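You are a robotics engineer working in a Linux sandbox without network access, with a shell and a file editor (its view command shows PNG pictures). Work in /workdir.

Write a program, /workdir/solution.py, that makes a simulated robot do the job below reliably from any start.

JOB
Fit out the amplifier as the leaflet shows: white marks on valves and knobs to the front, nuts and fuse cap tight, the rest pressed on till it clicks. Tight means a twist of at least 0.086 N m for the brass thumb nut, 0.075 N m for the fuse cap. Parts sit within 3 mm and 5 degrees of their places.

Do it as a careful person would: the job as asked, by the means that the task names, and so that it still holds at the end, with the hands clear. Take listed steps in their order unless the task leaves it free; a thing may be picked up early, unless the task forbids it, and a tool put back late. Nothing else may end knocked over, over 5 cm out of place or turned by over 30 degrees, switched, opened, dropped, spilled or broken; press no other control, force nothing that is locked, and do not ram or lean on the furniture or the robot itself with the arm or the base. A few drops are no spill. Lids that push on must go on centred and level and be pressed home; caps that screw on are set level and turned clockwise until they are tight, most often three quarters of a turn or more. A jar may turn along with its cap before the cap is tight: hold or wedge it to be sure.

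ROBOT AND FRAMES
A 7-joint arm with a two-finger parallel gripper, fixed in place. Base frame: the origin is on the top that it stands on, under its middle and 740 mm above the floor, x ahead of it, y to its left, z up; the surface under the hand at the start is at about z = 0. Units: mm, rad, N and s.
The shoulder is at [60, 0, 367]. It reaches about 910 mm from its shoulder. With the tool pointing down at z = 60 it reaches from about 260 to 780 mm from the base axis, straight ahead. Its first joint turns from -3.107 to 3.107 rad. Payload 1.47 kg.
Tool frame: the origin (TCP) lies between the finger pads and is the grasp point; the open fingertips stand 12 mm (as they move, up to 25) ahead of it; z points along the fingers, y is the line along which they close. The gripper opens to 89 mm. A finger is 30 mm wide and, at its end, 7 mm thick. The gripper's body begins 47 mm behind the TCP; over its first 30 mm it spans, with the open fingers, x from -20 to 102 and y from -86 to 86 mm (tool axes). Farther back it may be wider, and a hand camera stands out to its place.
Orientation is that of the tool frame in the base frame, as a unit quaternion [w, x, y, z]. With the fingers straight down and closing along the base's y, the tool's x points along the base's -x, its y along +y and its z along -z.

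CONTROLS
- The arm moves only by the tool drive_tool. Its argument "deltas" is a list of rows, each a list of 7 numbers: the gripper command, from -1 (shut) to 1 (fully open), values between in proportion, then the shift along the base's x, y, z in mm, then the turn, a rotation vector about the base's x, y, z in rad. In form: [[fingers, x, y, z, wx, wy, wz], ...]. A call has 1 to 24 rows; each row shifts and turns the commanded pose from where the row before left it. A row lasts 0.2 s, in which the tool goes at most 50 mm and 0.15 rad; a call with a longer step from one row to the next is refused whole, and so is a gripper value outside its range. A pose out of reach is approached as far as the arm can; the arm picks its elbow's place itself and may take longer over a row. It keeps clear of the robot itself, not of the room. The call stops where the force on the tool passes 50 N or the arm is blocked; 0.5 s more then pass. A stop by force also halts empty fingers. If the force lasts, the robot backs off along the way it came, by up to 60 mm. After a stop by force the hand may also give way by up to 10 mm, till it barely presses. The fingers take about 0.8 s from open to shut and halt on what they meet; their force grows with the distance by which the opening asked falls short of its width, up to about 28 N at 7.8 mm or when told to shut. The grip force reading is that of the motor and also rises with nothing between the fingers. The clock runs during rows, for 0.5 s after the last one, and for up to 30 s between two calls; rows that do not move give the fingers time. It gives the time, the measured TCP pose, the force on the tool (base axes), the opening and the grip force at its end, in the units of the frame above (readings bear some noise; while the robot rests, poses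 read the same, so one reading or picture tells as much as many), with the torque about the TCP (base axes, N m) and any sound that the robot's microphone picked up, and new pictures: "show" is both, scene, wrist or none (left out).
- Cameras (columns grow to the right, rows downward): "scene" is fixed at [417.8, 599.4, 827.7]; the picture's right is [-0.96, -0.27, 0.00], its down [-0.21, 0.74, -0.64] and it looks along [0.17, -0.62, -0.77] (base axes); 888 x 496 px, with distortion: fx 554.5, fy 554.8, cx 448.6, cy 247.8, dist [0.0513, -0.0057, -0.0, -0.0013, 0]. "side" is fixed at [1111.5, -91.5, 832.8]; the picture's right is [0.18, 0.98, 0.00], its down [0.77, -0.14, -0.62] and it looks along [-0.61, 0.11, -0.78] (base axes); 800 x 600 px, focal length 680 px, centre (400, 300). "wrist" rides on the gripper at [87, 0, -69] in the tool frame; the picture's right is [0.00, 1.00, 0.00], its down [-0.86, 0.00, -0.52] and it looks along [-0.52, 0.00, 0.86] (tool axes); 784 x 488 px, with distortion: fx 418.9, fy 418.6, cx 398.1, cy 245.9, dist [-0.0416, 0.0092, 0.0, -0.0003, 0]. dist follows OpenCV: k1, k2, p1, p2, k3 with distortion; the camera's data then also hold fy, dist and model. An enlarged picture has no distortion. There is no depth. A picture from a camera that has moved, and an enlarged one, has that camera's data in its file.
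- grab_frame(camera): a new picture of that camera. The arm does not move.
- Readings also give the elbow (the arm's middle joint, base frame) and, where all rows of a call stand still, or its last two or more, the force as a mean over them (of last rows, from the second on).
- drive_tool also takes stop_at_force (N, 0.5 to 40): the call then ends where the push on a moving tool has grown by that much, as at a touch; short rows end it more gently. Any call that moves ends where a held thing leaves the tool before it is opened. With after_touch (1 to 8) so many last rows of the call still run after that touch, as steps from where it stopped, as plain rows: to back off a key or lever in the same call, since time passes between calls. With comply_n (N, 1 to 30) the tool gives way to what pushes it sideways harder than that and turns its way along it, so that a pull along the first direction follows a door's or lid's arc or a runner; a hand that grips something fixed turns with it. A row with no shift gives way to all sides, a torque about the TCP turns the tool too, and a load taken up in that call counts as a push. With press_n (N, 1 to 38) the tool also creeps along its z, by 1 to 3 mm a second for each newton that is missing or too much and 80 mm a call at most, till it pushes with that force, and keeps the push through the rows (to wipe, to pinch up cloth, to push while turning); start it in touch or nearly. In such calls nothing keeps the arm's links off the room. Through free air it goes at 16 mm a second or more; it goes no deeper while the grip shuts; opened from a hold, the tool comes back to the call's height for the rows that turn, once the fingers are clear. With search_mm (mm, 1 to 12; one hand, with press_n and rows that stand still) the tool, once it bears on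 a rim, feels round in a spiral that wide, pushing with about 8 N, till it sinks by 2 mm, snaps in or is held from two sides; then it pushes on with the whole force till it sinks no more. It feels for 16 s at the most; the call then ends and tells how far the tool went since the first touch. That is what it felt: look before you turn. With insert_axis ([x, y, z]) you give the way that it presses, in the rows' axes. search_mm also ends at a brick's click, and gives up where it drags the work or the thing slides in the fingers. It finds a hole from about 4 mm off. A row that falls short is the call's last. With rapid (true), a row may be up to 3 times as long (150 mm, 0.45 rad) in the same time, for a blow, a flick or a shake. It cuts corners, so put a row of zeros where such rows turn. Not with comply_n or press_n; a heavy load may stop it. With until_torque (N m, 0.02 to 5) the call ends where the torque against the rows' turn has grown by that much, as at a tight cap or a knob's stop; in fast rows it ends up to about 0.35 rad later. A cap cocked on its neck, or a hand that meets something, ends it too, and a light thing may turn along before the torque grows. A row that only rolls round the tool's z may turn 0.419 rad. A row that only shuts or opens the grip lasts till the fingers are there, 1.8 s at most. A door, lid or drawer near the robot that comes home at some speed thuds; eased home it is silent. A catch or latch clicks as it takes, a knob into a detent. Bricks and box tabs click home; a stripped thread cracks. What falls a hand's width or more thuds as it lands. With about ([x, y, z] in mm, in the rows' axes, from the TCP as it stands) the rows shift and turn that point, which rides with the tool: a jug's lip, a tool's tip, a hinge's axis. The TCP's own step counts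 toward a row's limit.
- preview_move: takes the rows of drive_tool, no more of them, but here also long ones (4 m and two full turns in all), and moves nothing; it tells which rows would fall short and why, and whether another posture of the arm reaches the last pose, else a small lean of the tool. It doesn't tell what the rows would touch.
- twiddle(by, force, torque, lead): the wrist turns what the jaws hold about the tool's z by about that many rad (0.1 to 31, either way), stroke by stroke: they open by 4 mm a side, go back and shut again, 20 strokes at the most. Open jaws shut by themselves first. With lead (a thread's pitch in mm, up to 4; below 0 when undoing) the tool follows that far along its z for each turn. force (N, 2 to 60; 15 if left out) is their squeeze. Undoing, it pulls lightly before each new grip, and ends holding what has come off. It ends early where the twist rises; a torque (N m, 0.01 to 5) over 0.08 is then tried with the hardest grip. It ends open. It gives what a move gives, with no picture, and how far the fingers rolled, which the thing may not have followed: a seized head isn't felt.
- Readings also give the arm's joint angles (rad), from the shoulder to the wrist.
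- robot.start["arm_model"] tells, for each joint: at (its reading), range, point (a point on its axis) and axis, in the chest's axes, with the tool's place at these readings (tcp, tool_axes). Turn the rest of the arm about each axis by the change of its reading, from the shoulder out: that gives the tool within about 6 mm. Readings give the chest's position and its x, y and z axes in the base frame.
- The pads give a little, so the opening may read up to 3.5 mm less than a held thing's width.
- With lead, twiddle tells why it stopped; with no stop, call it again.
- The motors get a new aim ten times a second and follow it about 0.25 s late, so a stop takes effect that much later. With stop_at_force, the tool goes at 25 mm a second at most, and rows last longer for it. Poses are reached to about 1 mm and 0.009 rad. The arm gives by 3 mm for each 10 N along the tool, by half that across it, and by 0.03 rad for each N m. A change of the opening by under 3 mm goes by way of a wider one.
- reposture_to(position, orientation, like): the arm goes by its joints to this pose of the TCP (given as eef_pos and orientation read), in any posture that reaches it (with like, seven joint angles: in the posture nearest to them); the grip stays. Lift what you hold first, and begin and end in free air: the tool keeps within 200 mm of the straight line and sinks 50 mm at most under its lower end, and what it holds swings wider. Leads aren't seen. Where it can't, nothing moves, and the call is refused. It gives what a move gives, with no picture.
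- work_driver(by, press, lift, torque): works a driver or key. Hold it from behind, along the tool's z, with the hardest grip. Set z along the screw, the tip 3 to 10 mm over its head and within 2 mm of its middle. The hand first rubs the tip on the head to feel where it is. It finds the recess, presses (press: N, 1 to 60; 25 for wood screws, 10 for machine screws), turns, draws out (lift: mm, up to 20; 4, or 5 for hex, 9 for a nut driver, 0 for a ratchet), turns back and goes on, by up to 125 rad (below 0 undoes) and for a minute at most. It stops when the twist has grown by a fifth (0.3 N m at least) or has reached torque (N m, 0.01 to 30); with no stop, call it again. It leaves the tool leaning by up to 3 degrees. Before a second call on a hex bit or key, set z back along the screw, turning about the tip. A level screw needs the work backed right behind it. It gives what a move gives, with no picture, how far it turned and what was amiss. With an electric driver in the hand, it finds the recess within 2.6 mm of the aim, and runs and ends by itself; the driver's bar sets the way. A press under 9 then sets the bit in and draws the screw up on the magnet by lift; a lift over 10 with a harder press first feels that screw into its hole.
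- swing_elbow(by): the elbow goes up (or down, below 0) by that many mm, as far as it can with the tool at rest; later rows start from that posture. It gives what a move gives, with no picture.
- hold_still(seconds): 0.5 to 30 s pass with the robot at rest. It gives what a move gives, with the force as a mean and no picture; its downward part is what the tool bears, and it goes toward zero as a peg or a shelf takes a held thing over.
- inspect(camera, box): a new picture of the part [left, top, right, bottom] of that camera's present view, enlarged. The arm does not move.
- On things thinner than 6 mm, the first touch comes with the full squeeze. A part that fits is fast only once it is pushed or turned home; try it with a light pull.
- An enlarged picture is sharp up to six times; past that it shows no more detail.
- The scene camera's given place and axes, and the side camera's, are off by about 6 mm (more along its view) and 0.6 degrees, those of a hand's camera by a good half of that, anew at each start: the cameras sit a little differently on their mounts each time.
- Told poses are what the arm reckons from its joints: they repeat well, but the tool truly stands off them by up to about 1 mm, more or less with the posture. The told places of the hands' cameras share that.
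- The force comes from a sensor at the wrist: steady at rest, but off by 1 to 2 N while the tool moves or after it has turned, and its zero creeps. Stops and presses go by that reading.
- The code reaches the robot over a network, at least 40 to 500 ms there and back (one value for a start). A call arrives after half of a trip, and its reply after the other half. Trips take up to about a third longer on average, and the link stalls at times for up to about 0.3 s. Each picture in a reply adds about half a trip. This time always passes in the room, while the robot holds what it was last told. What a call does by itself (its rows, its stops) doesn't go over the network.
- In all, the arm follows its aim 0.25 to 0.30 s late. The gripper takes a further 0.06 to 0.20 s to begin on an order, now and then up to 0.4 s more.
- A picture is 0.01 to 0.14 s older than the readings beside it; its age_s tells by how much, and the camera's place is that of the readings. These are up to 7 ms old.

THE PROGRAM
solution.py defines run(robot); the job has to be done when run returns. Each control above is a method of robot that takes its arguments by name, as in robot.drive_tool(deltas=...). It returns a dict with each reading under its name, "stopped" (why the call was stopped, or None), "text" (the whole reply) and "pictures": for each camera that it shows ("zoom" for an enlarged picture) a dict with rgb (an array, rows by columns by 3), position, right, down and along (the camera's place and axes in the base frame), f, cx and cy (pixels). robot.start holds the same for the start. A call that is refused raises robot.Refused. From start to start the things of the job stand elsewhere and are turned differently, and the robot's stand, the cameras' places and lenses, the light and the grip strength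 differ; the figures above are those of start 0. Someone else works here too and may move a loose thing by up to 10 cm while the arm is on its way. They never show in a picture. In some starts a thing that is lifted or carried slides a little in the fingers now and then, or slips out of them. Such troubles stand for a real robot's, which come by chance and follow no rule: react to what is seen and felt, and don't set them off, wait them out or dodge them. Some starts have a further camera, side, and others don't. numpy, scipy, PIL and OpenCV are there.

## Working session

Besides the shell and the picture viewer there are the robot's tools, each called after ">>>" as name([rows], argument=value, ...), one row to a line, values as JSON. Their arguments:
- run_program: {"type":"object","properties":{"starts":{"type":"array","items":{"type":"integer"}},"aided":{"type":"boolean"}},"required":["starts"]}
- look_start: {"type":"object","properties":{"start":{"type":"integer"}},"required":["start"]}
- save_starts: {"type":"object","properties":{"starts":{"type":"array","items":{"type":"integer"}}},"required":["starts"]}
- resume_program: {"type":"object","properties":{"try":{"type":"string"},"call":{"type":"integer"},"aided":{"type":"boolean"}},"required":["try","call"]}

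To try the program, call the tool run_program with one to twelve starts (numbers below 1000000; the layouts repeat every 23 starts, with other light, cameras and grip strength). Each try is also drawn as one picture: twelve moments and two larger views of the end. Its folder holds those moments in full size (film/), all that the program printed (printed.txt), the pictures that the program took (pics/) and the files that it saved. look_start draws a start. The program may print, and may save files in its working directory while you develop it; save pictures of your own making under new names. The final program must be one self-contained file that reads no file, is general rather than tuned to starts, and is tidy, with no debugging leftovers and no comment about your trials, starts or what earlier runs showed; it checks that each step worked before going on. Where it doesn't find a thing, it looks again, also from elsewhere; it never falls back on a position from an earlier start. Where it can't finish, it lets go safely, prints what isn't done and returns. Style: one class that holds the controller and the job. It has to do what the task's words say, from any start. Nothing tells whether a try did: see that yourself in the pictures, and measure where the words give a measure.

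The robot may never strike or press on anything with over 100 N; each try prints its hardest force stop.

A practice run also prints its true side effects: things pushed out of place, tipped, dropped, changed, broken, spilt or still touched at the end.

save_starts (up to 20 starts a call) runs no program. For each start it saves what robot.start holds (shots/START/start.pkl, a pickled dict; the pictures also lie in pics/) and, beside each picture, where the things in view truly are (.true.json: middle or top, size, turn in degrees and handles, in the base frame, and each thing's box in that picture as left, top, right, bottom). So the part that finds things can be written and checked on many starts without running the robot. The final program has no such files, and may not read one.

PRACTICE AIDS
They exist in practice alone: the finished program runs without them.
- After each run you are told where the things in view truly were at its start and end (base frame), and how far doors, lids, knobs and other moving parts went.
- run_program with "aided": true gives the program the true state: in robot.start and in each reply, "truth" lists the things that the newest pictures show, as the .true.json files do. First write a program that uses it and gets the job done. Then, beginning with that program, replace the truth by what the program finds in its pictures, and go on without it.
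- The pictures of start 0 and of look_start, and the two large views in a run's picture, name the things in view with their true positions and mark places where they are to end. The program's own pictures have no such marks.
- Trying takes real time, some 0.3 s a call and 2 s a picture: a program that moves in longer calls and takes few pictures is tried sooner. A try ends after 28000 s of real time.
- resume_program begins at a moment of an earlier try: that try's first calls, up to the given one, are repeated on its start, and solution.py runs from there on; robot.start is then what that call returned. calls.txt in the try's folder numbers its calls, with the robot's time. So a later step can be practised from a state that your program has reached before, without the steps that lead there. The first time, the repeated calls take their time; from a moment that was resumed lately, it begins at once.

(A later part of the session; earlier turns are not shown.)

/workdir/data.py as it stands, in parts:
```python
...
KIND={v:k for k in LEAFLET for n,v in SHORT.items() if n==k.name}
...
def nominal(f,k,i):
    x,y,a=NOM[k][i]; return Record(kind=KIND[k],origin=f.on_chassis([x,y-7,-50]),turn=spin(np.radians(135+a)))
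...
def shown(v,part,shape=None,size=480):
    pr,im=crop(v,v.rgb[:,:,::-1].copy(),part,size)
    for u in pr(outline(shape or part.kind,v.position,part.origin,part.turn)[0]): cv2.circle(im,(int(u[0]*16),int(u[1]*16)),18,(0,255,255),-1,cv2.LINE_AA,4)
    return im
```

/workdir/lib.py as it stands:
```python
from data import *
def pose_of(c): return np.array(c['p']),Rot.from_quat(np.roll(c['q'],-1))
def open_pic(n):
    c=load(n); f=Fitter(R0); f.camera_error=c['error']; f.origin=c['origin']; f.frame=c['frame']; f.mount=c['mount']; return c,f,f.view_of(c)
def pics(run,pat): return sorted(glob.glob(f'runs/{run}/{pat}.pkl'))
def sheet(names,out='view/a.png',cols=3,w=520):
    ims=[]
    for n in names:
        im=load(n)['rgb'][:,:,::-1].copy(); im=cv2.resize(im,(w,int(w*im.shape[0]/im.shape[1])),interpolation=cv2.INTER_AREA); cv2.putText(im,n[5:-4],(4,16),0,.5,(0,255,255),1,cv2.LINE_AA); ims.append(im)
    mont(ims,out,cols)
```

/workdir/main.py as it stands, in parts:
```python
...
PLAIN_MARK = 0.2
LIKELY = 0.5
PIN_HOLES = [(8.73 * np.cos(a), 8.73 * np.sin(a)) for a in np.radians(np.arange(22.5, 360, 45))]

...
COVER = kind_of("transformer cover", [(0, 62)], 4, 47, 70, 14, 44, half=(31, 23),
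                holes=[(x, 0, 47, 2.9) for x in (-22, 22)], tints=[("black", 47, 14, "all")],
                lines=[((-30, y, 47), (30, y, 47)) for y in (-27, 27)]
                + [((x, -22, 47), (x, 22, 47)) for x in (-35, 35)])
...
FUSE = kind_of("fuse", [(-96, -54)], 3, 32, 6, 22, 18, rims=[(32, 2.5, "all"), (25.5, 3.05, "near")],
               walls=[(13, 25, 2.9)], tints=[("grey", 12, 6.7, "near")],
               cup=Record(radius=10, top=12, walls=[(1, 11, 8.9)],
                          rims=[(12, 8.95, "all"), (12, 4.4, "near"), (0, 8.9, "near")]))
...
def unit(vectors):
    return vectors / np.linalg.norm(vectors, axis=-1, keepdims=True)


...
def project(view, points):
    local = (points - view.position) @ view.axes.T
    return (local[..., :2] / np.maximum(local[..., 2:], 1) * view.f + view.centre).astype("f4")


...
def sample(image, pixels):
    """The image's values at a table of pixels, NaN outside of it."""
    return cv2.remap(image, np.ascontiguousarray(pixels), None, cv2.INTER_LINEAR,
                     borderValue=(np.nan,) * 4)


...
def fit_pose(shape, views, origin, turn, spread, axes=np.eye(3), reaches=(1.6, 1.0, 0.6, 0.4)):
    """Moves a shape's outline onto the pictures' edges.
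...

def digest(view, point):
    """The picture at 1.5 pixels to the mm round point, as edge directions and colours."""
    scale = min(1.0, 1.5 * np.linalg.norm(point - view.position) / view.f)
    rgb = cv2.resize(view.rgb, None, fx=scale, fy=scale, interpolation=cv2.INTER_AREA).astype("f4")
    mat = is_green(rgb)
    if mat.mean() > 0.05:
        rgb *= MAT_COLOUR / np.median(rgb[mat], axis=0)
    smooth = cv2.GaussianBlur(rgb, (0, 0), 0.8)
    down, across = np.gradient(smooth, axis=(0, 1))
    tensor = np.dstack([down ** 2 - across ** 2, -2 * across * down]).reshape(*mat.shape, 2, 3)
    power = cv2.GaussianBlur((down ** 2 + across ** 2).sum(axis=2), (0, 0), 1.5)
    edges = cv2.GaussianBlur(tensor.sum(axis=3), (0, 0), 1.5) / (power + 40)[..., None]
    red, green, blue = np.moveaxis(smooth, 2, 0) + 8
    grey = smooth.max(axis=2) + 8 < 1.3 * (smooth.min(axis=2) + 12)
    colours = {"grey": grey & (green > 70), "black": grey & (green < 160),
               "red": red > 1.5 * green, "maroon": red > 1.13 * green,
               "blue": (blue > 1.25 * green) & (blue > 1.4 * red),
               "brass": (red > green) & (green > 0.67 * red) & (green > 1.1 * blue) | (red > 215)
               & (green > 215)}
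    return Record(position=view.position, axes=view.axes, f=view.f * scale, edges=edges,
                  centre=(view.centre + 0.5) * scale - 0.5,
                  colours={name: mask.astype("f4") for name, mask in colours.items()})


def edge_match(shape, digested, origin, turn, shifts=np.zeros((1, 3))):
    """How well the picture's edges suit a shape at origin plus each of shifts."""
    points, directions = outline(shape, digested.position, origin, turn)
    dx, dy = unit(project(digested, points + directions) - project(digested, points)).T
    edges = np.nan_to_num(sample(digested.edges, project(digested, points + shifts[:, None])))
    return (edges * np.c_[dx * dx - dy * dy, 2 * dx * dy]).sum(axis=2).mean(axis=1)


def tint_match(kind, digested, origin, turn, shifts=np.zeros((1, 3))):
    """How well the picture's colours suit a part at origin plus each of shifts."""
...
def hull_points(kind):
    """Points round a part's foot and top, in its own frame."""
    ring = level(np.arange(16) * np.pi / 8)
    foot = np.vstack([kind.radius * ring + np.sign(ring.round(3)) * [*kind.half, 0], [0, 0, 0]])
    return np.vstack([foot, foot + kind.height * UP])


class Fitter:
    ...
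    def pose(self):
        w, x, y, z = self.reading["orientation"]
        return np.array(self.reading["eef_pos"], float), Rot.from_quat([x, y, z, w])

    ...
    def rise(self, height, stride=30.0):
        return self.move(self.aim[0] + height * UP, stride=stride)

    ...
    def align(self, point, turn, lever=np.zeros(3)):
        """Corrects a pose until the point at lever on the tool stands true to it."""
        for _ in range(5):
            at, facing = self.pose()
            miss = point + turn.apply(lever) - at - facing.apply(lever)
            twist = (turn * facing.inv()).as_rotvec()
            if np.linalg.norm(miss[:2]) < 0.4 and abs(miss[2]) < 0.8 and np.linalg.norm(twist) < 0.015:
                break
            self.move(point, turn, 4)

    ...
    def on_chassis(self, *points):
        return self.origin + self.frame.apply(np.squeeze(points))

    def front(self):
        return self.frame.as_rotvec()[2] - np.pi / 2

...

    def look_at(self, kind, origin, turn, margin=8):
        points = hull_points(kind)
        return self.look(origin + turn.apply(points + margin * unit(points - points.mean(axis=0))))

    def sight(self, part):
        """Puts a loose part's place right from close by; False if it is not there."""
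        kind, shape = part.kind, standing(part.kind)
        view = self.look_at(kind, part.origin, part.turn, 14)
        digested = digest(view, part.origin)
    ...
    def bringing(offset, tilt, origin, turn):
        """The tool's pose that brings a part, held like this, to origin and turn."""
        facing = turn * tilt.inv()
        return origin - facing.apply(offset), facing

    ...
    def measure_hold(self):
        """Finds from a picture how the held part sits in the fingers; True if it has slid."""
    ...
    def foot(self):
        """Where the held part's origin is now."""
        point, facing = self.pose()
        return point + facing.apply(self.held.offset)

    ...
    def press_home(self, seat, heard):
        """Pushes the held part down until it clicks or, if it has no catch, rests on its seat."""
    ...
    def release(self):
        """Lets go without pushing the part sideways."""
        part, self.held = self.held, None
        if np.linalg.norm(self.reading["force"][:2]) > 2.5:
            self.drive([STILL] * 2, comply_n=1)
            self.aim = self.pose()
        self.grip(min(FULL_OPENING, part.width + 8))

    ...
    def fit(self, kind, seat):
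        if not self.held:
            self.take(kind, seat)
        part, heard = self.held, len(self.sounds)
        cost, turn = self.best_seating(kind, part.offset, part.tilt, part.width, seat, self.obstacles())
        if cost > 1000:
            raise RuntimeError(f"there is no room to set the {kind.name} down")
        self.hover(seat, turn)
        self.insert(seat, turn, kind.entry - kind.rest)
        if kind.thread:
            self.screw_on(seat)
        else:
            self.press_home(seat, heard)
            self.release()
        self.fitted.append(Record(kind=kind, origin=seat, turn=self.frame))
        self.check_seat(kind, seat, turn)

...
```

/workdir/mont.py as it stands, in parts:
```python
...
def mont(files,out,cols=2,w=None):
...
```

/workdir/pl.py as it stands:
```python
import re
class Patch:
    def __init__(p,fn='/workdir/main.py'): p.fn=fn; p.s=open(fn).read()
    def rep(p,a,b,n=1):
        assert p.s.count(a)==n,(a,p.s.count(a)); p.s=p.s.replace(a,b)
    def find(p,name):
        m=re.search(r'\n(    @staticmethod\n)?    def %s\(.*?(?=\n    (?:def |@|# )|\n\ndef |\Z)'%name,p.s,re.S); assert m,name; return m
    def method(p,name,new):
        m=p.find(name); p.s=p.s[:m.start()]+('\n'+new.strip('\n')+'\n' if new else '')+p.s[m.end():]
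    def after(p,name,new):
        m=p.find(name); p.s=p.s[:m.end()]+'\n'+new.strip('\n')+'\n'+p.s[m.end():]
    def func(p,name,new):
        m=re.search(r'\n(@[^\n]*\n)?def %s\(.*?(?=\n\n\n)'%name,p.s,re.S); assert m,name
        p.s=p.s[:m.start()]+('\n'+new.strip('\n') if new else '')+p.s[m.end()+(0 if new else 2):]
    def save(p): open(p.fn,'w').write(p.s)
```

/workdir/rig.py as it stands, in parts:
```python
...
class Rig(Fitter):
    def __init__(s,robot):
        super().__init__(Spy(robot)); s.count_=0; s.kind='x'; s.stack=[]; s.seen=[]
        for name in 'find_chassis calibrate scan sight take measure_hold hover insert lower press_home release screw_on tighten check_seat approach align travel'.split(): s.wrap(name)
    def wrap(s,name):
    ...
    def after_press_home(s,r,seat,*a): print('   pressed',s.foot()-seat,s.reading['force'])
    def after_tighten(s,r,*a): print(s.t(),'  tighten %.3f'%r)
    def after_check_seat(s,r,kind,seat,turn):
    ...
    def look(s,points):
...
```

View /workdir/view/a.png

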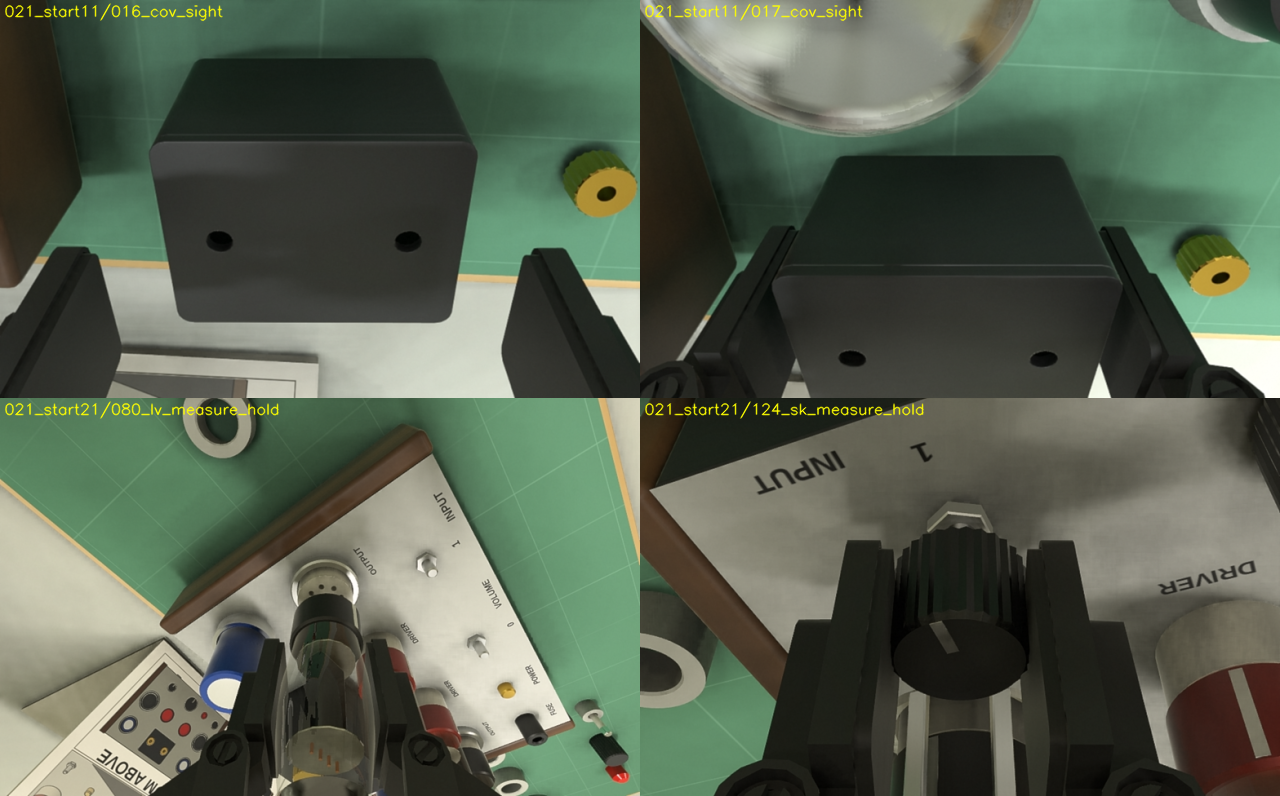

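```bash
cd /workdir && grep -E "^(43[2-8]|79[6-9]) " runs/021_start21/trace.txt | cut -c1-220; sed -n '796,799p' runs/021_start21/calls.txt | cut -c1-150; cat > solution.py <<'E'
import numpy as np
def run(robot):
    def yaw(r):
        T=r.get('truth') or []; T=T['things'] if isinstance(T,dict) else T
        p=np.array(r['eef_pos']); t=min(T,key=lambda t:np.linalg.norm(np.array(t['centre'][:2])-p[:2])); return t['name'],t['centre'],t['yaw']
    def d(row,n=1,g=-1,show='none',**k):
        r=robot.drive_tool(deltas=[[g,*row]]*n,show=show,**k); print(row,n,r['eef_pos'],r['force'],r['moment'],r['opening'],[l[:60] for l in r['text'].split('\n') if l.startswith(('heard','stopped'))],yaw(r) if show!='none' else ''); return r
    d([0]*6,show='wrist')
    for i in range(3): d([0,0,0,0,0,.035],show='wrist')
    d([0]*6,g=0.1,show='wrist')
    d([0]*6,g=-1)
    for i in range(6): d([0,0,1,0,0,0],2)
    d([0]*6,show='wrist')
E
```

```text
432 insert/align t 615.9 n 1 g -1.00 [ 0.16  0.32  0.3  -0.   -0.    0.  ] {} p [435.7, 50.5, 150.7] F [0.5, -0.3, -0.6] M [0.04, 0.07, 0.01] op 31.9 23.4 el [127.0, -3.0, 656.9] drive_tool q7 -1.52 []
433 insert/align t 616.8 n 1 g -1.00 [-0.09 -0.23 -0.15 -0.   -0.   -0.  ] {} p [435.6, 50.5, 150.4] F [0.7, -0.1, -0.6] M [0.01, 0.1, 0.01] op 31.9 23.0 el [128.0, -3.9, 657.0] drive_tool q7 -1.503 []
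434 insert/lower t 620.3 n 15 g -1.00 [ -0.04  -0.23 -21.2    0.    -0.    -0.  ] {'stop_at_force': 4} p [435.6, 49.0, 132.7] F [1.8, -1.9, -2.3] M [-0.02, 0.31, -0.08] op 31.9 22.9 el [145.9, -19.9, 650.9] drive_tool q7
435 release t 621.4 n 2 g -1.00 [0. 0. 0. 0. 0. 0.] {'comply_n': 1} p [435.7, 49.0, 132.7] F [0.9, -2.5, -3.0] M [-0.08, 0.28, -0.05] op 31.9 23.4 el [145.9, -19.9, 650.9] drive_tool q7 -1.401 []
436 release t 622.6 n 1 g -0.10 [0. 0. 0. 0. 0. 0.] {} p [435.4, 50.2, 134.0] F [0.2, 0.2, -0.2] M [-0.03, 0.03, 0.0] op 39.6 0.0 el [144.0, -18.9, 652.1] drive_tool q7 -1.405 []
437 check_seat t 625.1 n 9 g -0.10 [ 0.  0. 69.  0.  0.  0.] {} p [435.9, 50.5, 202.9] F [0.0, -0.1, -0.4] M [0.02, 0.0, 0.01] op 39.6 0.1 el [79.9, 32.1, 662.0] drive_tool q7 -1.684 []
797 insert t 1025.2 n 2 g -1.00 [0. 0. 0. 0. 0. 0.] {'press_n': 8, 'search_mm': 4, 'insert_axis': [0, 0, -1]} p [488.4, 72.8, 94.6] F [0.7, 0.1, 1.6] M [0.03, -0.07, 0.01] op 21.6 23.1 el [221.2, 8.0, 617.0] drive_tool q
798 press_home t 1026.7 n 4 g -1.00 [ 0.    0.   -5.47 -0.   -0.    0.  ] {'stop_at_force': 8} p [488.4, 72.8, 94.7] F [0.2, 0.2, 1.3] M [-0.03, -0.04, -0.01] op 21.6 23.2 el [221.2, 8.0, 617.0] drive_tool q7 -0.099 ["st
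799 press_home t 1028.7 n 6 g -1.00 [ 0.    0.   -7.97 -0.   -0.    0.  ] {'stop_at_force': 16} p [488.7, 73.0, 93.5] F [0.3, -0.1, 0.0] M [0.14, -0.07, 0.03] op 21.1 22.6 el [222.0, 7.9, 616.9] drive_tool q7 -0.103 ['he
796 1022.2 s inspect
797 1025.2 s drive_tool
798 1026.7 s drive_tool
799 1028.7 s drive_tool
```

>>> resume_program(try="021_start21", call=797, aided=true)

```text
start 21: the program ran to its end; ended at 1039 s after 13 calls; force stops 0; side effects: amp input is still touched; picture: runs/022_start21/film.png
truly, at the start (base frame, mm): transformer cover middle [583.0, -215.0, 36.0], turned 138.0 degrees; long fuse middle [711.0, -74.0, 28.0], turned 135.0 degrees; brass thumb nut middle [640.0, -279.0, 19.0], turned 135.0 degrees; blue can capacitor middle [297.0, 64.0, 36.0], turned 135.0 degrees; small valve middle [636.0, -148.0, 53.0], turned 170.0 degrees; large valve middle [687.0, -199.0, 64.0], turned 114.0 degrees; valve guard middle [750.0, -254.0, 50.0], turned 135.0 degrees; brass thumb nut middle [679.0, -318.0, 19.0], turned 135.0 degrees; blue can capacitor middle [244.0, 117.0, 36.0], turned 135.0 degrees; small valve middle [368.0, 120.0, 53.0], turned 85.0 degrees; large valve middle [317.0, 171.0, 64.0], turned 165.0 degrees; valve guard middle [262.0, 233.0, 50.0], turned 135.0 degrees; fuse cap middle [757.0, -120.0, 24.0], turned 135.0 degrees; red lamp lens middle [803.0, -166.0, 20.0], turned 135.0 degrees; large volume knob middle [435.0, 202.0, 22.0], turned 175.0 degrees; small input knob middle [382.0, 255.0, 21.0], turned 110.0 degrees
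truly, at the end (base frame, mm): transformer cover middle [457.0, -59.0, 86.0], turned 135.0 degrees; long fuse middle [607.0, -45.0, 78.0], turned 135.0 degrees; brass thumb nut middle [472.0, -75.0, 116.0], turned -140.0 degrees; blue can capacitor middle [521.0, -123.0, 86.0], turned 125.0 degrees; small valve middle [522.0, -37.0, 103.0], turned 134.0 degrees; large valve middle [564.0, -79.0, 114.0], turned 135.0 degrees; valve guard middle [564.0, -79.0, 100.0], turned -115.0 degrees; brass thumb nut middle [441.0, -44.0, 116.0], turned -164.0 degrees; blue can capacitor middle [393.0, 5.0, 87.0], turned 6.0 degrees; small valve middle [479.0, 6.0, 103.0], turned 135.0 degrees; large valve middle [437.0, 48.0, 114.0], turned 139.0 degrees; valve guard middle [437.0, 48.0, 100.0], turned 95.0 degrees; fuse cap middle [607.0, -45.0, 86.0], turned 155.0 degrees; red lamp lens middle [576.0, -14.0, 70.0], turned 44.0 degrees; large volume knob middle [539.0, 23.0, 75.0], turned 135.0 degrees; small input knob middle [489.0, 72.0, 88.0], turned 134.0 degrees
[0, 0, 0, 0, 0, 0] 1 [488.7, 72.8, 94.6] [-0.1, 0.1, 1.6] [0.0, -0.07, 0.02] 21.6 [] ('small input knob', [490.0, 72.0, 75.0], 131.0)
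[0, 0, 0, 0, 0, 0.035] 1 [488.6, 72.8, 94.7] [-0.7, -0.5, 2.5] [0.06, 0.0, 0.0] 21.6 [] ('small input knob', [490.0, 72.0, 75.0], 133.0)
[0, 0, 0, 0, 0, 0.035] 1 [488.6, 72.8, 94.8] [0.1, -0.4, 0.7] [0.05, -0.04, 0.0] 21.6 [] ('small input knob', [490.0, 72.0, 75.0], 134.0)
[0, 0, 0, 0, 0, 0.035] 1 [488.6, 72.8, 94.8] [-0.8, -0.9, 2.5] [0.07, 0.0, -0.01] 21.6 [] ('small input knob', [490.0, 72.0, 75.0], 137.0)
[0, 0, 0, 0, 0, 0] 1 [488.6, 73.0, 93.7] [0.0, -0.3, 0.1] [0.04, -0.01, -0.02] 48.8 [] ('small input knob', [489.0, 72.0, 75.0], 134.0)
[0, 0, 0, 0, 0, 0] 1 [488.6, 73.0, 93.7] [-0.1, -0.2, 0.1] [0.02, -0.02, -0.01] 21.1 [] 
[0, 0, 1, 0, 0, 0] 2 [488.8, 72.9, 95.8] [-0.2, -0.4, -0.1] [0.06, -0.03, -0.02] 21.1 [] 
[0, 0, 1, 0, 0, 0] 2 [488.5, 73.0, 97.9] [0.5, -0.4, -0.4] [0.05, 0.07, -0.02] 21.1 [] 
[0, 0, 1, 0, 0, 0] 2 [488.5, 73.1, 99.9] [0.3, -0.3, -0.1] [0.05, 0.04, -0.02] 21.1 [] 
[0, 0, 1, 0, 0, 0] 2 [488.4, 72.8, 102.2] [0.1, -0.1, -0.4] [0.01, 0.01, 0.0] 21.1 [] 
[0, 0, 1, 0, 0, 0] 2 [488.4, 72.8, 104.2] [-0.3, -0.2, -0.2] [0.01, -0.05, 0.0] 21.1 [] 
[0, 0, 1, 0, 0, 0] 2 [488.5, 73.0, 106.2] [-0.1, -0.2, -0.4] [0.01, -0.01, 0.0] 21.1 [] 
[0, 0, 0, 0, 0, 0] 1 [488.5, 73.0, 106.0] [0.0, 0.0, -0.3] [-0.02, 0.01, 0.0] 21.1 [] ('small input knob', [489.0, 72.0, 88.0], 134.0)
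```

```bash
cd /workdir && cat solution.py | head -20
```

```text
import numpy as np
def run(robot):
    def yaw(r):
        T=r.get('truth') or []; T=T['things'] if isinstance(T,dict) else T
        p=np.array(r['eef_pos']); t=min(T,key=lambda t:np.linalg.norm(np.array(t['centre'][:2])-p[:2])); return t['name'],t['centre'],t['yaw']
    def d(row,n=1,g=-1,show='none',**k):
        r=robot.drive_tool(deltas=[[g,*row]]*n,show=show,**k); print(row,n,r['eef_pos'],r['force'],r['moment'],r['opening'],[l[:60] for l in r['text'].split('\n') if l.startswith(('heard','stopped'))],yaw(r) if show!='none' else ''); return r
    d([0]*6,show='wrist')
    for i in range(3): d([0,0,0,0,0,.035],show='wrist')
    d([0]*6,g=0.1,show='wrist')
    d([0]*6,g=-1)
    for i in range(6): d([0,0,1,0,0,0],2)
    d([0]*6,show='wrist')
```

>>> resume_program(try="021_start21", call=799, aided=true)

```text
start 21: the program ran to its end; ended at 1043 s after 13 calls; force stops 0; side effects: amp input is still touched; picture: runs/023_start21/film.png
truly, at the start (base frame, mm): transformer cover middle [583.0, -215.0, 36.0], turned 138.0 degrees; long fuse middle [711.0, -74.0, 28.0], turned 135.0 degrees; brass thumb nut middle [640.0, -279.0, 19.0], turned 135.0 degrees; blue can capacitor middle [297.0, 64.0, 36.0], turned 135.0 degrees; small valve middle [636.0, -148.0, 53.0], turned 170.0 degrees; large valve middle [687.0, -199.0, 64.0], turned 114.0 degrees; valve guard middle [750.0, -254.0, 50.0], turned 135.0 degrees; brass thumb nut middle [679.0, -318.0, 19.0], turned 135.0 degrees; blue can capacitor middle [244.0, 117.0, 36.0], turned 135.0 degrees; small valve middle [368.0, 120.0, 53.0], turned 85.0 degrees; large valve middle [317.0, 171.0, 64.0], turned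 165.0 degrees; valve guard middle [262.0, 233.0, 50.0], turned 135.0 degrees; fuse cap middle [757.0, -120.0, 24.0], turned 135.0 degrees; red lamp lens middle [803.0, -166.0, 20.0], turned 135.0 degrees; large volume knob middle [435.0, 202.0, 22.0], turned 175.0 degrees; small input knob middle [382.0, 255.0, 21.0], turned 110.0 degrees
truly, at the end (base frame, mm): transformer cover middle [457.0, -59.0, 86.0], turned 135.0 degrees; brass thumb nut middle [472.0, -75.0, 116.0], turned -140.0 degrees; blue can capacitor middle [521.0, -123.0, 86.0], turned 125.0 degrees; small valve middle [522.0, -37.0, 103.0], turned 134.0 degrees; large valve middle [564.0, -79.0, 114.0], turned 135.0 degrees; valve guard middle [564.0, -79.0, 100.0], turned -115.0 degrees; brass thumb nut middle [441.0, -44.0, 116.0], turned -164.0 degrees; blue can capacitor middle [393.0, 5.0, 87.0], turned 6.0 degrees; small valve middle [479.0, 7.0, 103.0], turned 135.0 degrees; large valve middle [437.0, 48.0, 114.0], turned 139.0 degrees; valve guard middle [437.0, 48.0, 100.0], turned 95.0 degrees; fuse cap middle [607.0, -45.0, 86.0], turned 155.0 degrees; red lamp lens middle [576.0, -14.0, 70.0], turned 44.0 degrees; large volume knob middle [539.0, 23.0, 75.0], turned 135.0 degrees; small input knob middle [489.0, 72.0, 86.0], turned 131.0 degrees; amplifier chassis middle [495.0, -21.0, 65.0], turned 135.0 degrees
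[0, 0, 0, 0, 0, 0] 1 [488.7, 72.8, 93.5] [0.2, -0.4, -0.3] [0.19, 0.01, 0.04] 21.1 [] ('small input knob', [489.0, 72.0, 74.0], 130.0)
[0, 0, 0, 0, 0, 0.035] 1 [488.6, 72.9, 93.5] [0.1, 0.1, 0.2] [0.02, 0.05, -0.24] 21.1 [] ('small input knob', [489.0, 72.0, 74.0], 131.0)
[0, 0, 0, 0, 0, 0.035] 1 [488.9, 73.0, 93.4] [1.0, 0.0, 0.3] [0.02, 0.06, -0.3] 21.1 [] ('small input knob', [489.0, 72.0, 74.0], 131.0)
[0, 0, 0, 0, 0, 0.035] 1 [489.0, 73.0, 93.4] [0.4, 0.3, 0.5] [-0.03, -0.02, -0.32] 21.6 [] ('small input knob', [489.0, 72.0, 74.0], 131.0)
[0, 0, 0, 0, 0, 0] 1 [489.0, 73.1, 93.4] [0.1, -0.3, 0.3] [0.04, 0.01, -0.02] 48.8 [] ('small input knob', [489.0, 72.0, 74.0], 130.0)
[0, 0, 0, 0, 0, 0] 1 [489.0, 73.1, 93.3] [0.5, -0.2, 0.1] [0.05, 0.06, -0.04] 21.6 [] 
[0, 0, 1, 0, 0, 0] 2 [489.0, 73.0, 93.4] [2.9, 0.3, -6.4] [0.1, 0.04, -0.09] 21.6 [] 
[0, 0, 1, 0, 0, 0] 2 [488.5, 73.3, 97.8] [1.3, -0.5, -0.2] [-0.02, 0.02, -0.01] 21.6 ['heard: pop'] 
[0, 0, 1, 0, 0, 0] 2 [488.7, 73.5, 99.2] [0.6, -0.4, -0.2] [0.01, 0.0, -0.01] 21.6 [] 
[0, 0, 1, 0, 0, 0] 2 [488.5, 73.4, 101.2] [0.2, -0.1, 0.0] [0.01, -0.02, -0.01] 21.6 [] 
[0, 0, 1, 0, 0, 0] 2 [488.3, 73.3, 103.4] [0.2, -0.1, -0.1] [0.01, 0.03, -0.03] 21.6 [] 
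[0, 0, 1, 0, 0, 0] 2 [488.1, 73.3, 105.7] [-0.3, -0.3, 0.1] [0.05, -0.03, -0.01] 21.6 [] 
[0, 0, 0, 0, 0, 0] 1 [488.1, 73.3, 105.4] [0.1, -0.3, 0.2] [0.05, 0.02, -0.01] 21.6 [] ('small input knob', [489.0, 72.0, 86.0], 131.0)
```

```bash
cd /workdir && python - <<'E'
from pl import *
p=Patch()
p.rep('''    edges = np.nan_to_num(sample(digested.edges, project(digested, points + shifts[:, None])))
    return (edges * np.c_[dx * dx - dy * dy, 2 * dx * dy]).sum(axis=2).mean(axis=1)''','''    edges = sample(digested.edges, project(digested, points + shifts[:, None]))
    suits = (edges * np.c_[dx * dx - dy * dy, 2 * dx * dy]).sum(axis=2)
    return np.nansum(suits, axis=1) / np.maximum(np.isfinite(suits).sum(axis=1), 0.7 * len(points))''')
p.method('look_at','''
    def look_at(self, kind, origin, turn, margin=8):
        """An enlarged picture of a part; of a held valve, its base alone."""
        points = hull_points(kind)
        if self.held and kind.cup:
            points[:, 2] = np.minimum(points[:, 2], 45)
        return self.look(origin + turn.apply(points + margin * unit(points - points.mean(axis=0))))
''')
p.after('press_home','''
    def set_mark(self, seat, turn):
        """Pulls the held part off its catch and turns it, for as long as its mark is off the front."""
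        part = self.held
        for _ in range(4):
            self.measure_hold()
            self.debug = np.degrees((self.pose()[1] * part.tilt * turn.inv()).as_rotvec()[2])
            if abs((self.pose()[1] * part.tilt * turn.inv()).as_rotvec()[2]) < MARK_PLAY:
                return
            self.rise(5, 1)
            self.measure_hold()
            self.align(*self.bringing(part.offset, part.tilt, self.foot(), turn), part.offset)
            self.press_home(seat, len(self.sounds))
        raise RuntimeError(f"the mark on the {part.kind.name} does not come to the front")
''')
p.rep('''            self.press_home(seat, heard)
            self.release()''','''            self.press_home(seat, heard)
            if kind.mark:
                self.set_mark(seat, turn)
            self.release()''')
p.rep('''LIKELY = 0.5
''','''MARK_PLAY = np.radians(2.5)
LIKELY = 0.5
''')
p.rep('np.linalg.norm(twist) < 0.015','np.linalg.norm(twist) < 0.012')
p.save()
s=open('rig.py').read()
s=s.replace("approach align travel'","approach align travel set_mark'").replace("    def after_tighten","    def after_set_mark(s,r,*a): print('   mark %.1f'%s.debug)\n    def after_tighten")
open('rig.py','w').write(s)
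E
cat > t28.py <<'E'
from lib import *
for st in (10,11,12,14,16,19,20,21):
    out=[]
    for n in pics(f'021_start{st}','*cov_sight')[:2]:
        c,f,v=open_pic(n); part=nominal(f,'cov',0); d=digest(v,part.origin)
        sh=np.array(list(product(range(-5,6),range(-5,6),[0]))); sc=edge_match(COVER,d,part.origin,part.turn,sh)
        o,t,_=fit_pose(COVER,[v],part.origin+sh[sc.argmax()],part.turn,[1.5,1.5,0,0,0,.05]); out.append('%.2f'%edge_match(COVER,d,o,t)[0])
    print(st,out)
E
python t28.py; grep -h "seat (" runs/021_start{10,20,21}/log.txt | sed -E 's/.*seat \(array\(\[([^]]*)\]\), (np.float64\()?([^,)]*)\)?, np.float64\(([0-9.]{4})[^,]*, np.float[0-9]*\(([0-9.]{4}).*/\1 | \4 \5/' | awk '{printf "%s; ",$0} NR%16==0{print ""}' | tr -s ' ' | cut -c1-700
```

```text
10 ['0.86', '0.59']
11 ['0.89', '0.54']
12 ['0.88', '0.54']
14 ['0.89', '0.55']
16 ['0.87', '0.53']
19 ['0.87', '0.59']
20 ['0.87', '0.59']
21 ['0.86', '0.61']
[61 t92] seat (array([0.22, 0.07, 0.33]), 0.0, np.float32(0.82264763), np.float32(0.5794428)) ([458.0, -59.0, 86.0], 135.0); [156 t226] seat (array([-0.28, -0.03, 0.69]), 0.0, np.float32(0.8908711), np.float32(0.6097246)) ([472.0, -75.0, 116.0], -137.0); [254 t367] seat (array([-0.32, -0.04, 1.01]), 0.0, np.float32(0.82016927), np.float32(0.67891884)) ([441.0, -44.0, 116.0], -152.0); [276 t395] seat (array([-0.13, 0.3 , 0.25]), 0.0, np.float32(0.5597299), np.float32(0.85392386)) ([521.0, -123.0, 86.0], 125.0); [302 t432] seat (array([-0.33, 0.13, 2.42]), 0.0, np.float32(0.7212533), np.float32(0.8954516)) ([393.0, 4.0, 86.0], -4.0); [345 t488] seat (array([-0.25, 0.14, -0.12]), np.float64(0.0
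[54 t92] seat (array([ 0.24, -0.33, 0.12]), 0.0, np.float32(0.84409976), np.float32(0.53023857)) ([457.0, -59.0, 86.0], 135.0); [178 t253] seat (array([0.11, 0.09, 0.37]), 0.0, np.float32(0.88125247), np.float32(0.5431327)) ([472.0, -75.0, 116.0], -137.0); [271 t396] seat (array([0.07, 0.08, 0.42]), 0.0, np.float32(0.90248245), np.float32(0.60605294)) ([441.0, -44.0, 116.0], -153.0); [298 t429] seat (array([0.2 , 0.29, 0.1 ]), 0.0, np.float32(0.809643), np.float32(0.7947041)) ([521.0, -123.0, 86.0], 125.0); [325 t464] seat (array([ 0.34, -0.06, 0.55]), 0.0, np.float32(0.8310304), np.float32(0.8862276)) ([393.0, 4.0, 86.0], 6.0); [354 t501] seat (array([ 0.22, -0.12, 0.52]), np.float64(0.0062
[56 t92] seat (array([ 0.03, -0.02, -1.1 ]), 0.0, np.float32(0.207273), np.float32(0.5055174)) ([457.0, -59.0, 86.0], 135.0); [154 t233] seat (array([ 0.05, -0.01, 0.77]), 0.0, np.float32(0.92101026), np.float32(0.5905716)) ([472.0, -75.0, 116.0], -141.0); [263 t387] seat (array([-0.42, -0.29, 0.79]), 0.0, np.float32(0.9475515), np.float32(0.6308491)) ([441.0, -44.0, 116.0], -164.0); [286 t417] seat (array([0.21, 0.26, 0.22]), 0.0, np.float32(0.78342015), np.float32(0.84248775)) ([521.0, -123.0, 86.0], 125.0); [314 t460] seat (array([-0.23, 0.26, -0.6 ]), 0.0, np.float32(0.5921098), np.float32(0.88182014)) ([393.0, 5.0, 87.0], 6.0); [350 t512] seat (array([0.09, 0.15, 0.9 ]), np.float64(-0.0
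```

```bash
cd /workdir && cat > t29.py <<'E'
from lib import *
from collections import defaultdict
R=defaultdict(list)
for run in [r[5:] for r in sorted(glob.glob('runs/019_*')+glob.glob('runs/021_*'))]:
    cnt=defaultdict(int)
    for n in pics(run,'*check_seat'):
        k=n.split('/')[-1].split('_')[1]; kind=KIND[k]; c,f,v=open_pic(n)
        x,y=kind.seats[min(cnt[k],len(kind.seats)-1)]; cnt[k]+=1; seat=f.on_chassis([x,y,kind.rest])
        h=np.arange(-3,16); sh=np.array(list(product((-1,0,1),(-1,0,1),h)),float)*[.7,.7,1]
        d=digest(v,seat); sc=edge_match(kind,d,seat,f.frame,np.outer(h,UP)); R[k].append((sc.max(),h[sc.argmax()],tint_match(kind,d,seat,f.frame)[0]))
for k,r in R.items():
    r=np.array(r); print(k,len(r),'score',np.sort(r[:,0])[:3],'h',r[:,1].min(),np.sort(r[:,1])[-3:],'tint',np.sort(r[:,2])[:3])
E
python t29.py
```

```text
cov 12 score [0.51 0.51 0.53] h -2.0 [-1. -1. -1.] tint [1. 1. 1.]
nut 23 score [0.52 0.54 0.56] h -1.0 [1. 1. 1.] tint [1. 1. 1.]
cap 22 score [0.79 0.82 0.83] h -2.0 [1. 2. 2.] tint [0.69 0.71 0.88]
sv 24 score [0.59 0.6  0.61] h 0.0 [1. 1. 2.] tint [0.36 0.37 0.44]
lv 24 score [0.68 0.69 0.7 ] h 1.0 [2. 2. 2.] tint [0.58 0.58 0.6 ]
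gu 24 score [0.42 0.43 0.44] h -1.0 [2. 2. 2.] tint [0.86 0.87 0.87]
fu 12 score [0.24 0.25 0.28] h -3.0 [1. 1. 1.] tint [0.04 0.1  0.11]
fc 12 score [0.61 0.61 0.61] h -2.0 [-1.  0.  0.] tint [1. 1. 1.]
le 11 score [0.6  0.61 0.62] h -1.0 [1. 1. 2.] tint [0.88 0.97 0.99]
lk 11 score [0.56 0.57 0.58] h -1.0 [0. 0. 0.] tint [1. 1. 1.]
sk 11 score [0.6  0.61 0.63] h -1.0 [-1. -1.  0.] tint [1. 1. 1.]
```

```bash
cd /workdir && python - <<'E'
from pl import *
p=Patch()
p.rep('''def digest(view, point):
    """The picture at 1.5 pixels to the mm round point, as edge directions and colours."""
    scale = min(1.0, 1.5 * np''','''def digest(view, point, density=1.5):
    """The picture at so many pixels to the mm round point, as edge directions and colours."""
    scale = min(1.0, density * np''')
p.save()
E
sed -i 's/d=digest(v,seat); sc/d=digest(v,seat,3 if k=="fu" else 1.5); sc/' t29.py; python t29.py | grep fu;  python -c "
from lib import *
out=[]
for run in ('021_start10','021_start20','021_start21'):
    c,f,v=open_pic(pics(run,'*fu_check_seat')[0]); out.append(shown(v,Record(kind=FUSE,origin=f.on_chassis([-96,-54,0]),turn=f.frame),size=400))
mont(out,'view/a.png',3)
"
```

```text
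fu 12 score [0.39 0.48 0.5 ] h 0.0 [1. 1. 1.] tint [0.   0.08 0.09]
```

View /workdir/view/a.png

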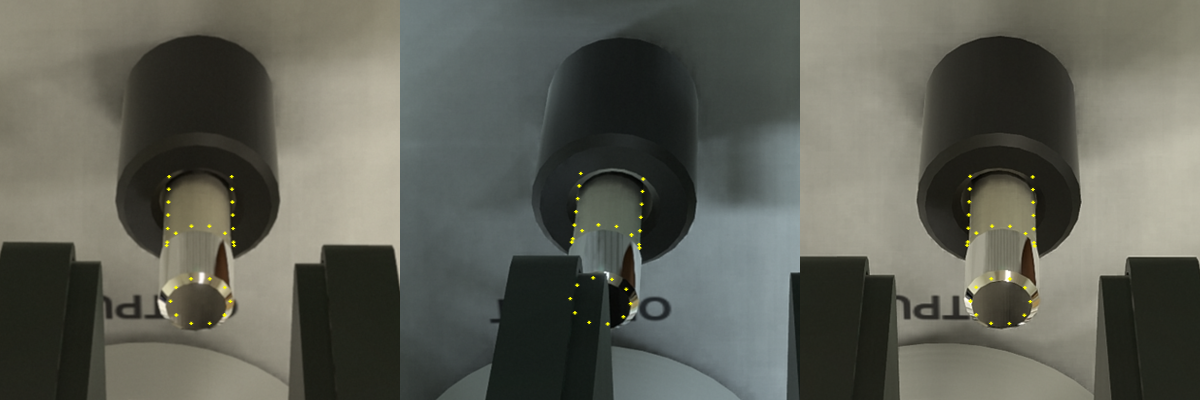

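```bash
cd /workdir && grep -E "^(50[7-9]|51[0-5]) " runs/021_start20/trace.txt | cut -c1-420 | sed 's/ el \[[^]]*\]//'; grep -h "comply" runs/021*/trace.txt runs/019*/trace.txt | wc -l
```

```text
508 insert/align t 696.0 n 1 g -1.00 [ 0.26  0.2  -1.84 -0.    0.    0.  ] {} p [606.8, -45.1, 129.0] F [-0.5, -0.3, -0.1] M [0.03, -0.09, 0.0] op 6.0 27.6 drive_tool q7 -0.953 []
509 insert/lower t 697.7 n 18 g -1.00 [ -0.16   0.01 -25.57  -0.     0.     0.  ] {'stop_at_force': 4} p [607.0, -45.0, 124.1] F [0.0, 0.2, 0.0] M [-0.04, 0.02, 0.0] op 6.0 26.8 drive_tool q7 -0.942 ["stopped in row 6: the force on the tool changed by as much as was asked; the commanded pose now lies on the row's line, as far along as the tool got"]
511 insert t 716.2 n 2 g -1.00 [0. 0. 0. 0. 0. 0.] {'press_n': 8, 'search_mm': 4, 'insert_axis': [0, 0, -1]} p [607.2, -46.2, 105.6] F [-4.8, 8.7, 7.9] M [0.22, 0.19, -0.04] op 6.0 27.0 drive_tool q7 -0.951 ['the tool went since the first touch: [0.4, -0.8, -1.7]']
512 release t 717.2 n 2 g -1.00 [0. 0. 0. 0. 0. 0.] {'comply_n': 1} p [607.1, -46.3, 105.6] F [-5.0, 8.7, 7.8] M [0.27, 0.13, -0.02] op 6.0 27.2 drive_tool q7 -0.953 []
513 release t 718.8 n 1 g -0.68 [0. 0. 0. 0. 0. 0.] {} p [606.9, -46.2, 105.6] F [0.0, -0.1, 0.2] M [0.03, -0.02, 0.0] op 13.9 0.0 drive_tool q7 -0.953 []
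514 check_seat t 720.1 n 3 g -0.68 [ 0.  0. 22.  0.  0.  0.] {} p [608.2, -54.4, 123.8] F [-0.2, 0.0, -0.2] M [0.02, -0.05, -0.01] op 13.9 0.0 drive_tool q7 -0.939 []
7
```

```bash
cd /workdir && cat runs/01[89]_*/log.txt runs/021_*/log.txt | awk '/ == /{k=$4"_"$5; sub(/_\[.*/,"",k)} /^   lower/{a[k]=a[k]" "$2} END{for(k in a) print k, a[k]}' | while read k r; do echo "$k: $(echo $r | tr ' ' '\n' | sort -g | tr '\n' ' ')"; done
```

```text
valve_guard: -0.5 0.2 0.3 0.3 0.3 0.4 0.4 0.5 0.5 0.5 0.5 0.6 0.6 0.6 0.6 0.6 0.7 0.8 0.8 0.8 0.9 1.0 1.0 4.5 
transformer_cover: -0.3 -0.3 -0.2 -0.2 -0.2 -0.1 -0.1 -0.1 -0.1 -0.0 0.0 0.0 0.1 0.1 0.2 0.2 0.2 0.2 40.5 40.9 
fuse_cap: 2.5 2.6 2.7 2.8 2.8 2.9 2.9 2.9 3.1 3.2 3.2 3.5 
small_valve: -0.8 -0.3 -0.2 -0.1 -0.1 -0.1 -0.0 -0.0 0.0 0.0 0.1 0.1 0.1 0.1 0.2 0.2 0.2 0.2 0.2 0.2 0.2 0.2 0.2 0.2 0.2 0.3 0.3 0.4 0.5 1.0 1.2 1.3 1.3 1.3 1.8 
capacitor: 5.9 6.0 6.1 6.1 6.1 6.2 6.2 6.3 6.3 6.4 6.4 6.5 6.5 6.5 6.5 6.6 6.6 6.6 6.8 6.9 6.9 7.0 7.0 7.0 7.2 7.2 7.3 7.5 8.1 8.6 8.6 8.7 8.7 8.9 9.7 
large_knob: -0.1 0.2 0.3 0.3 0.4 0.4 9.7 9.8 9.8 9.9 10.0 
lamp_lens: -0.7 -0.2 -0.1 -0.1 0.1 0.3 0.3 0.4 0.5 0.7 5.5 
large_valve: -0.7 -0.4 -0.3 -0.1 -0.0 -0.0 0.0 0.1 0.2 0.2 0.2 0.2 0.2 0.2 0.3 0.3 1.1 1.1 1.2 1.3 1.3 1.4 2.3 12.6 
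brass_thumb: 4.6 4.7 4.7 4.8 4.8 4.8 4.8 4.9 5.0 5.0 5.1 5.1 5.1 5.1 5.2 5.2 5.2 5.2 5.2 5.2 5.2 5.2 5.2 5.3 5.3 5.4 5.4 5.4 5.4 5.4 5.8 5.9 5.9 6.0 6.2 7.8 8.3 8.5 8.8 
small_knob: -0.0 0.0 8.6 9.0 9.4 9.5 9.7 9.8 9.8 9.9 10.4 
fuse: -0.4 -0.2 -0.1 -0.1 -0.1 -0.0 0.0 0.2 16.1 16.4 16.9 17.8 
```

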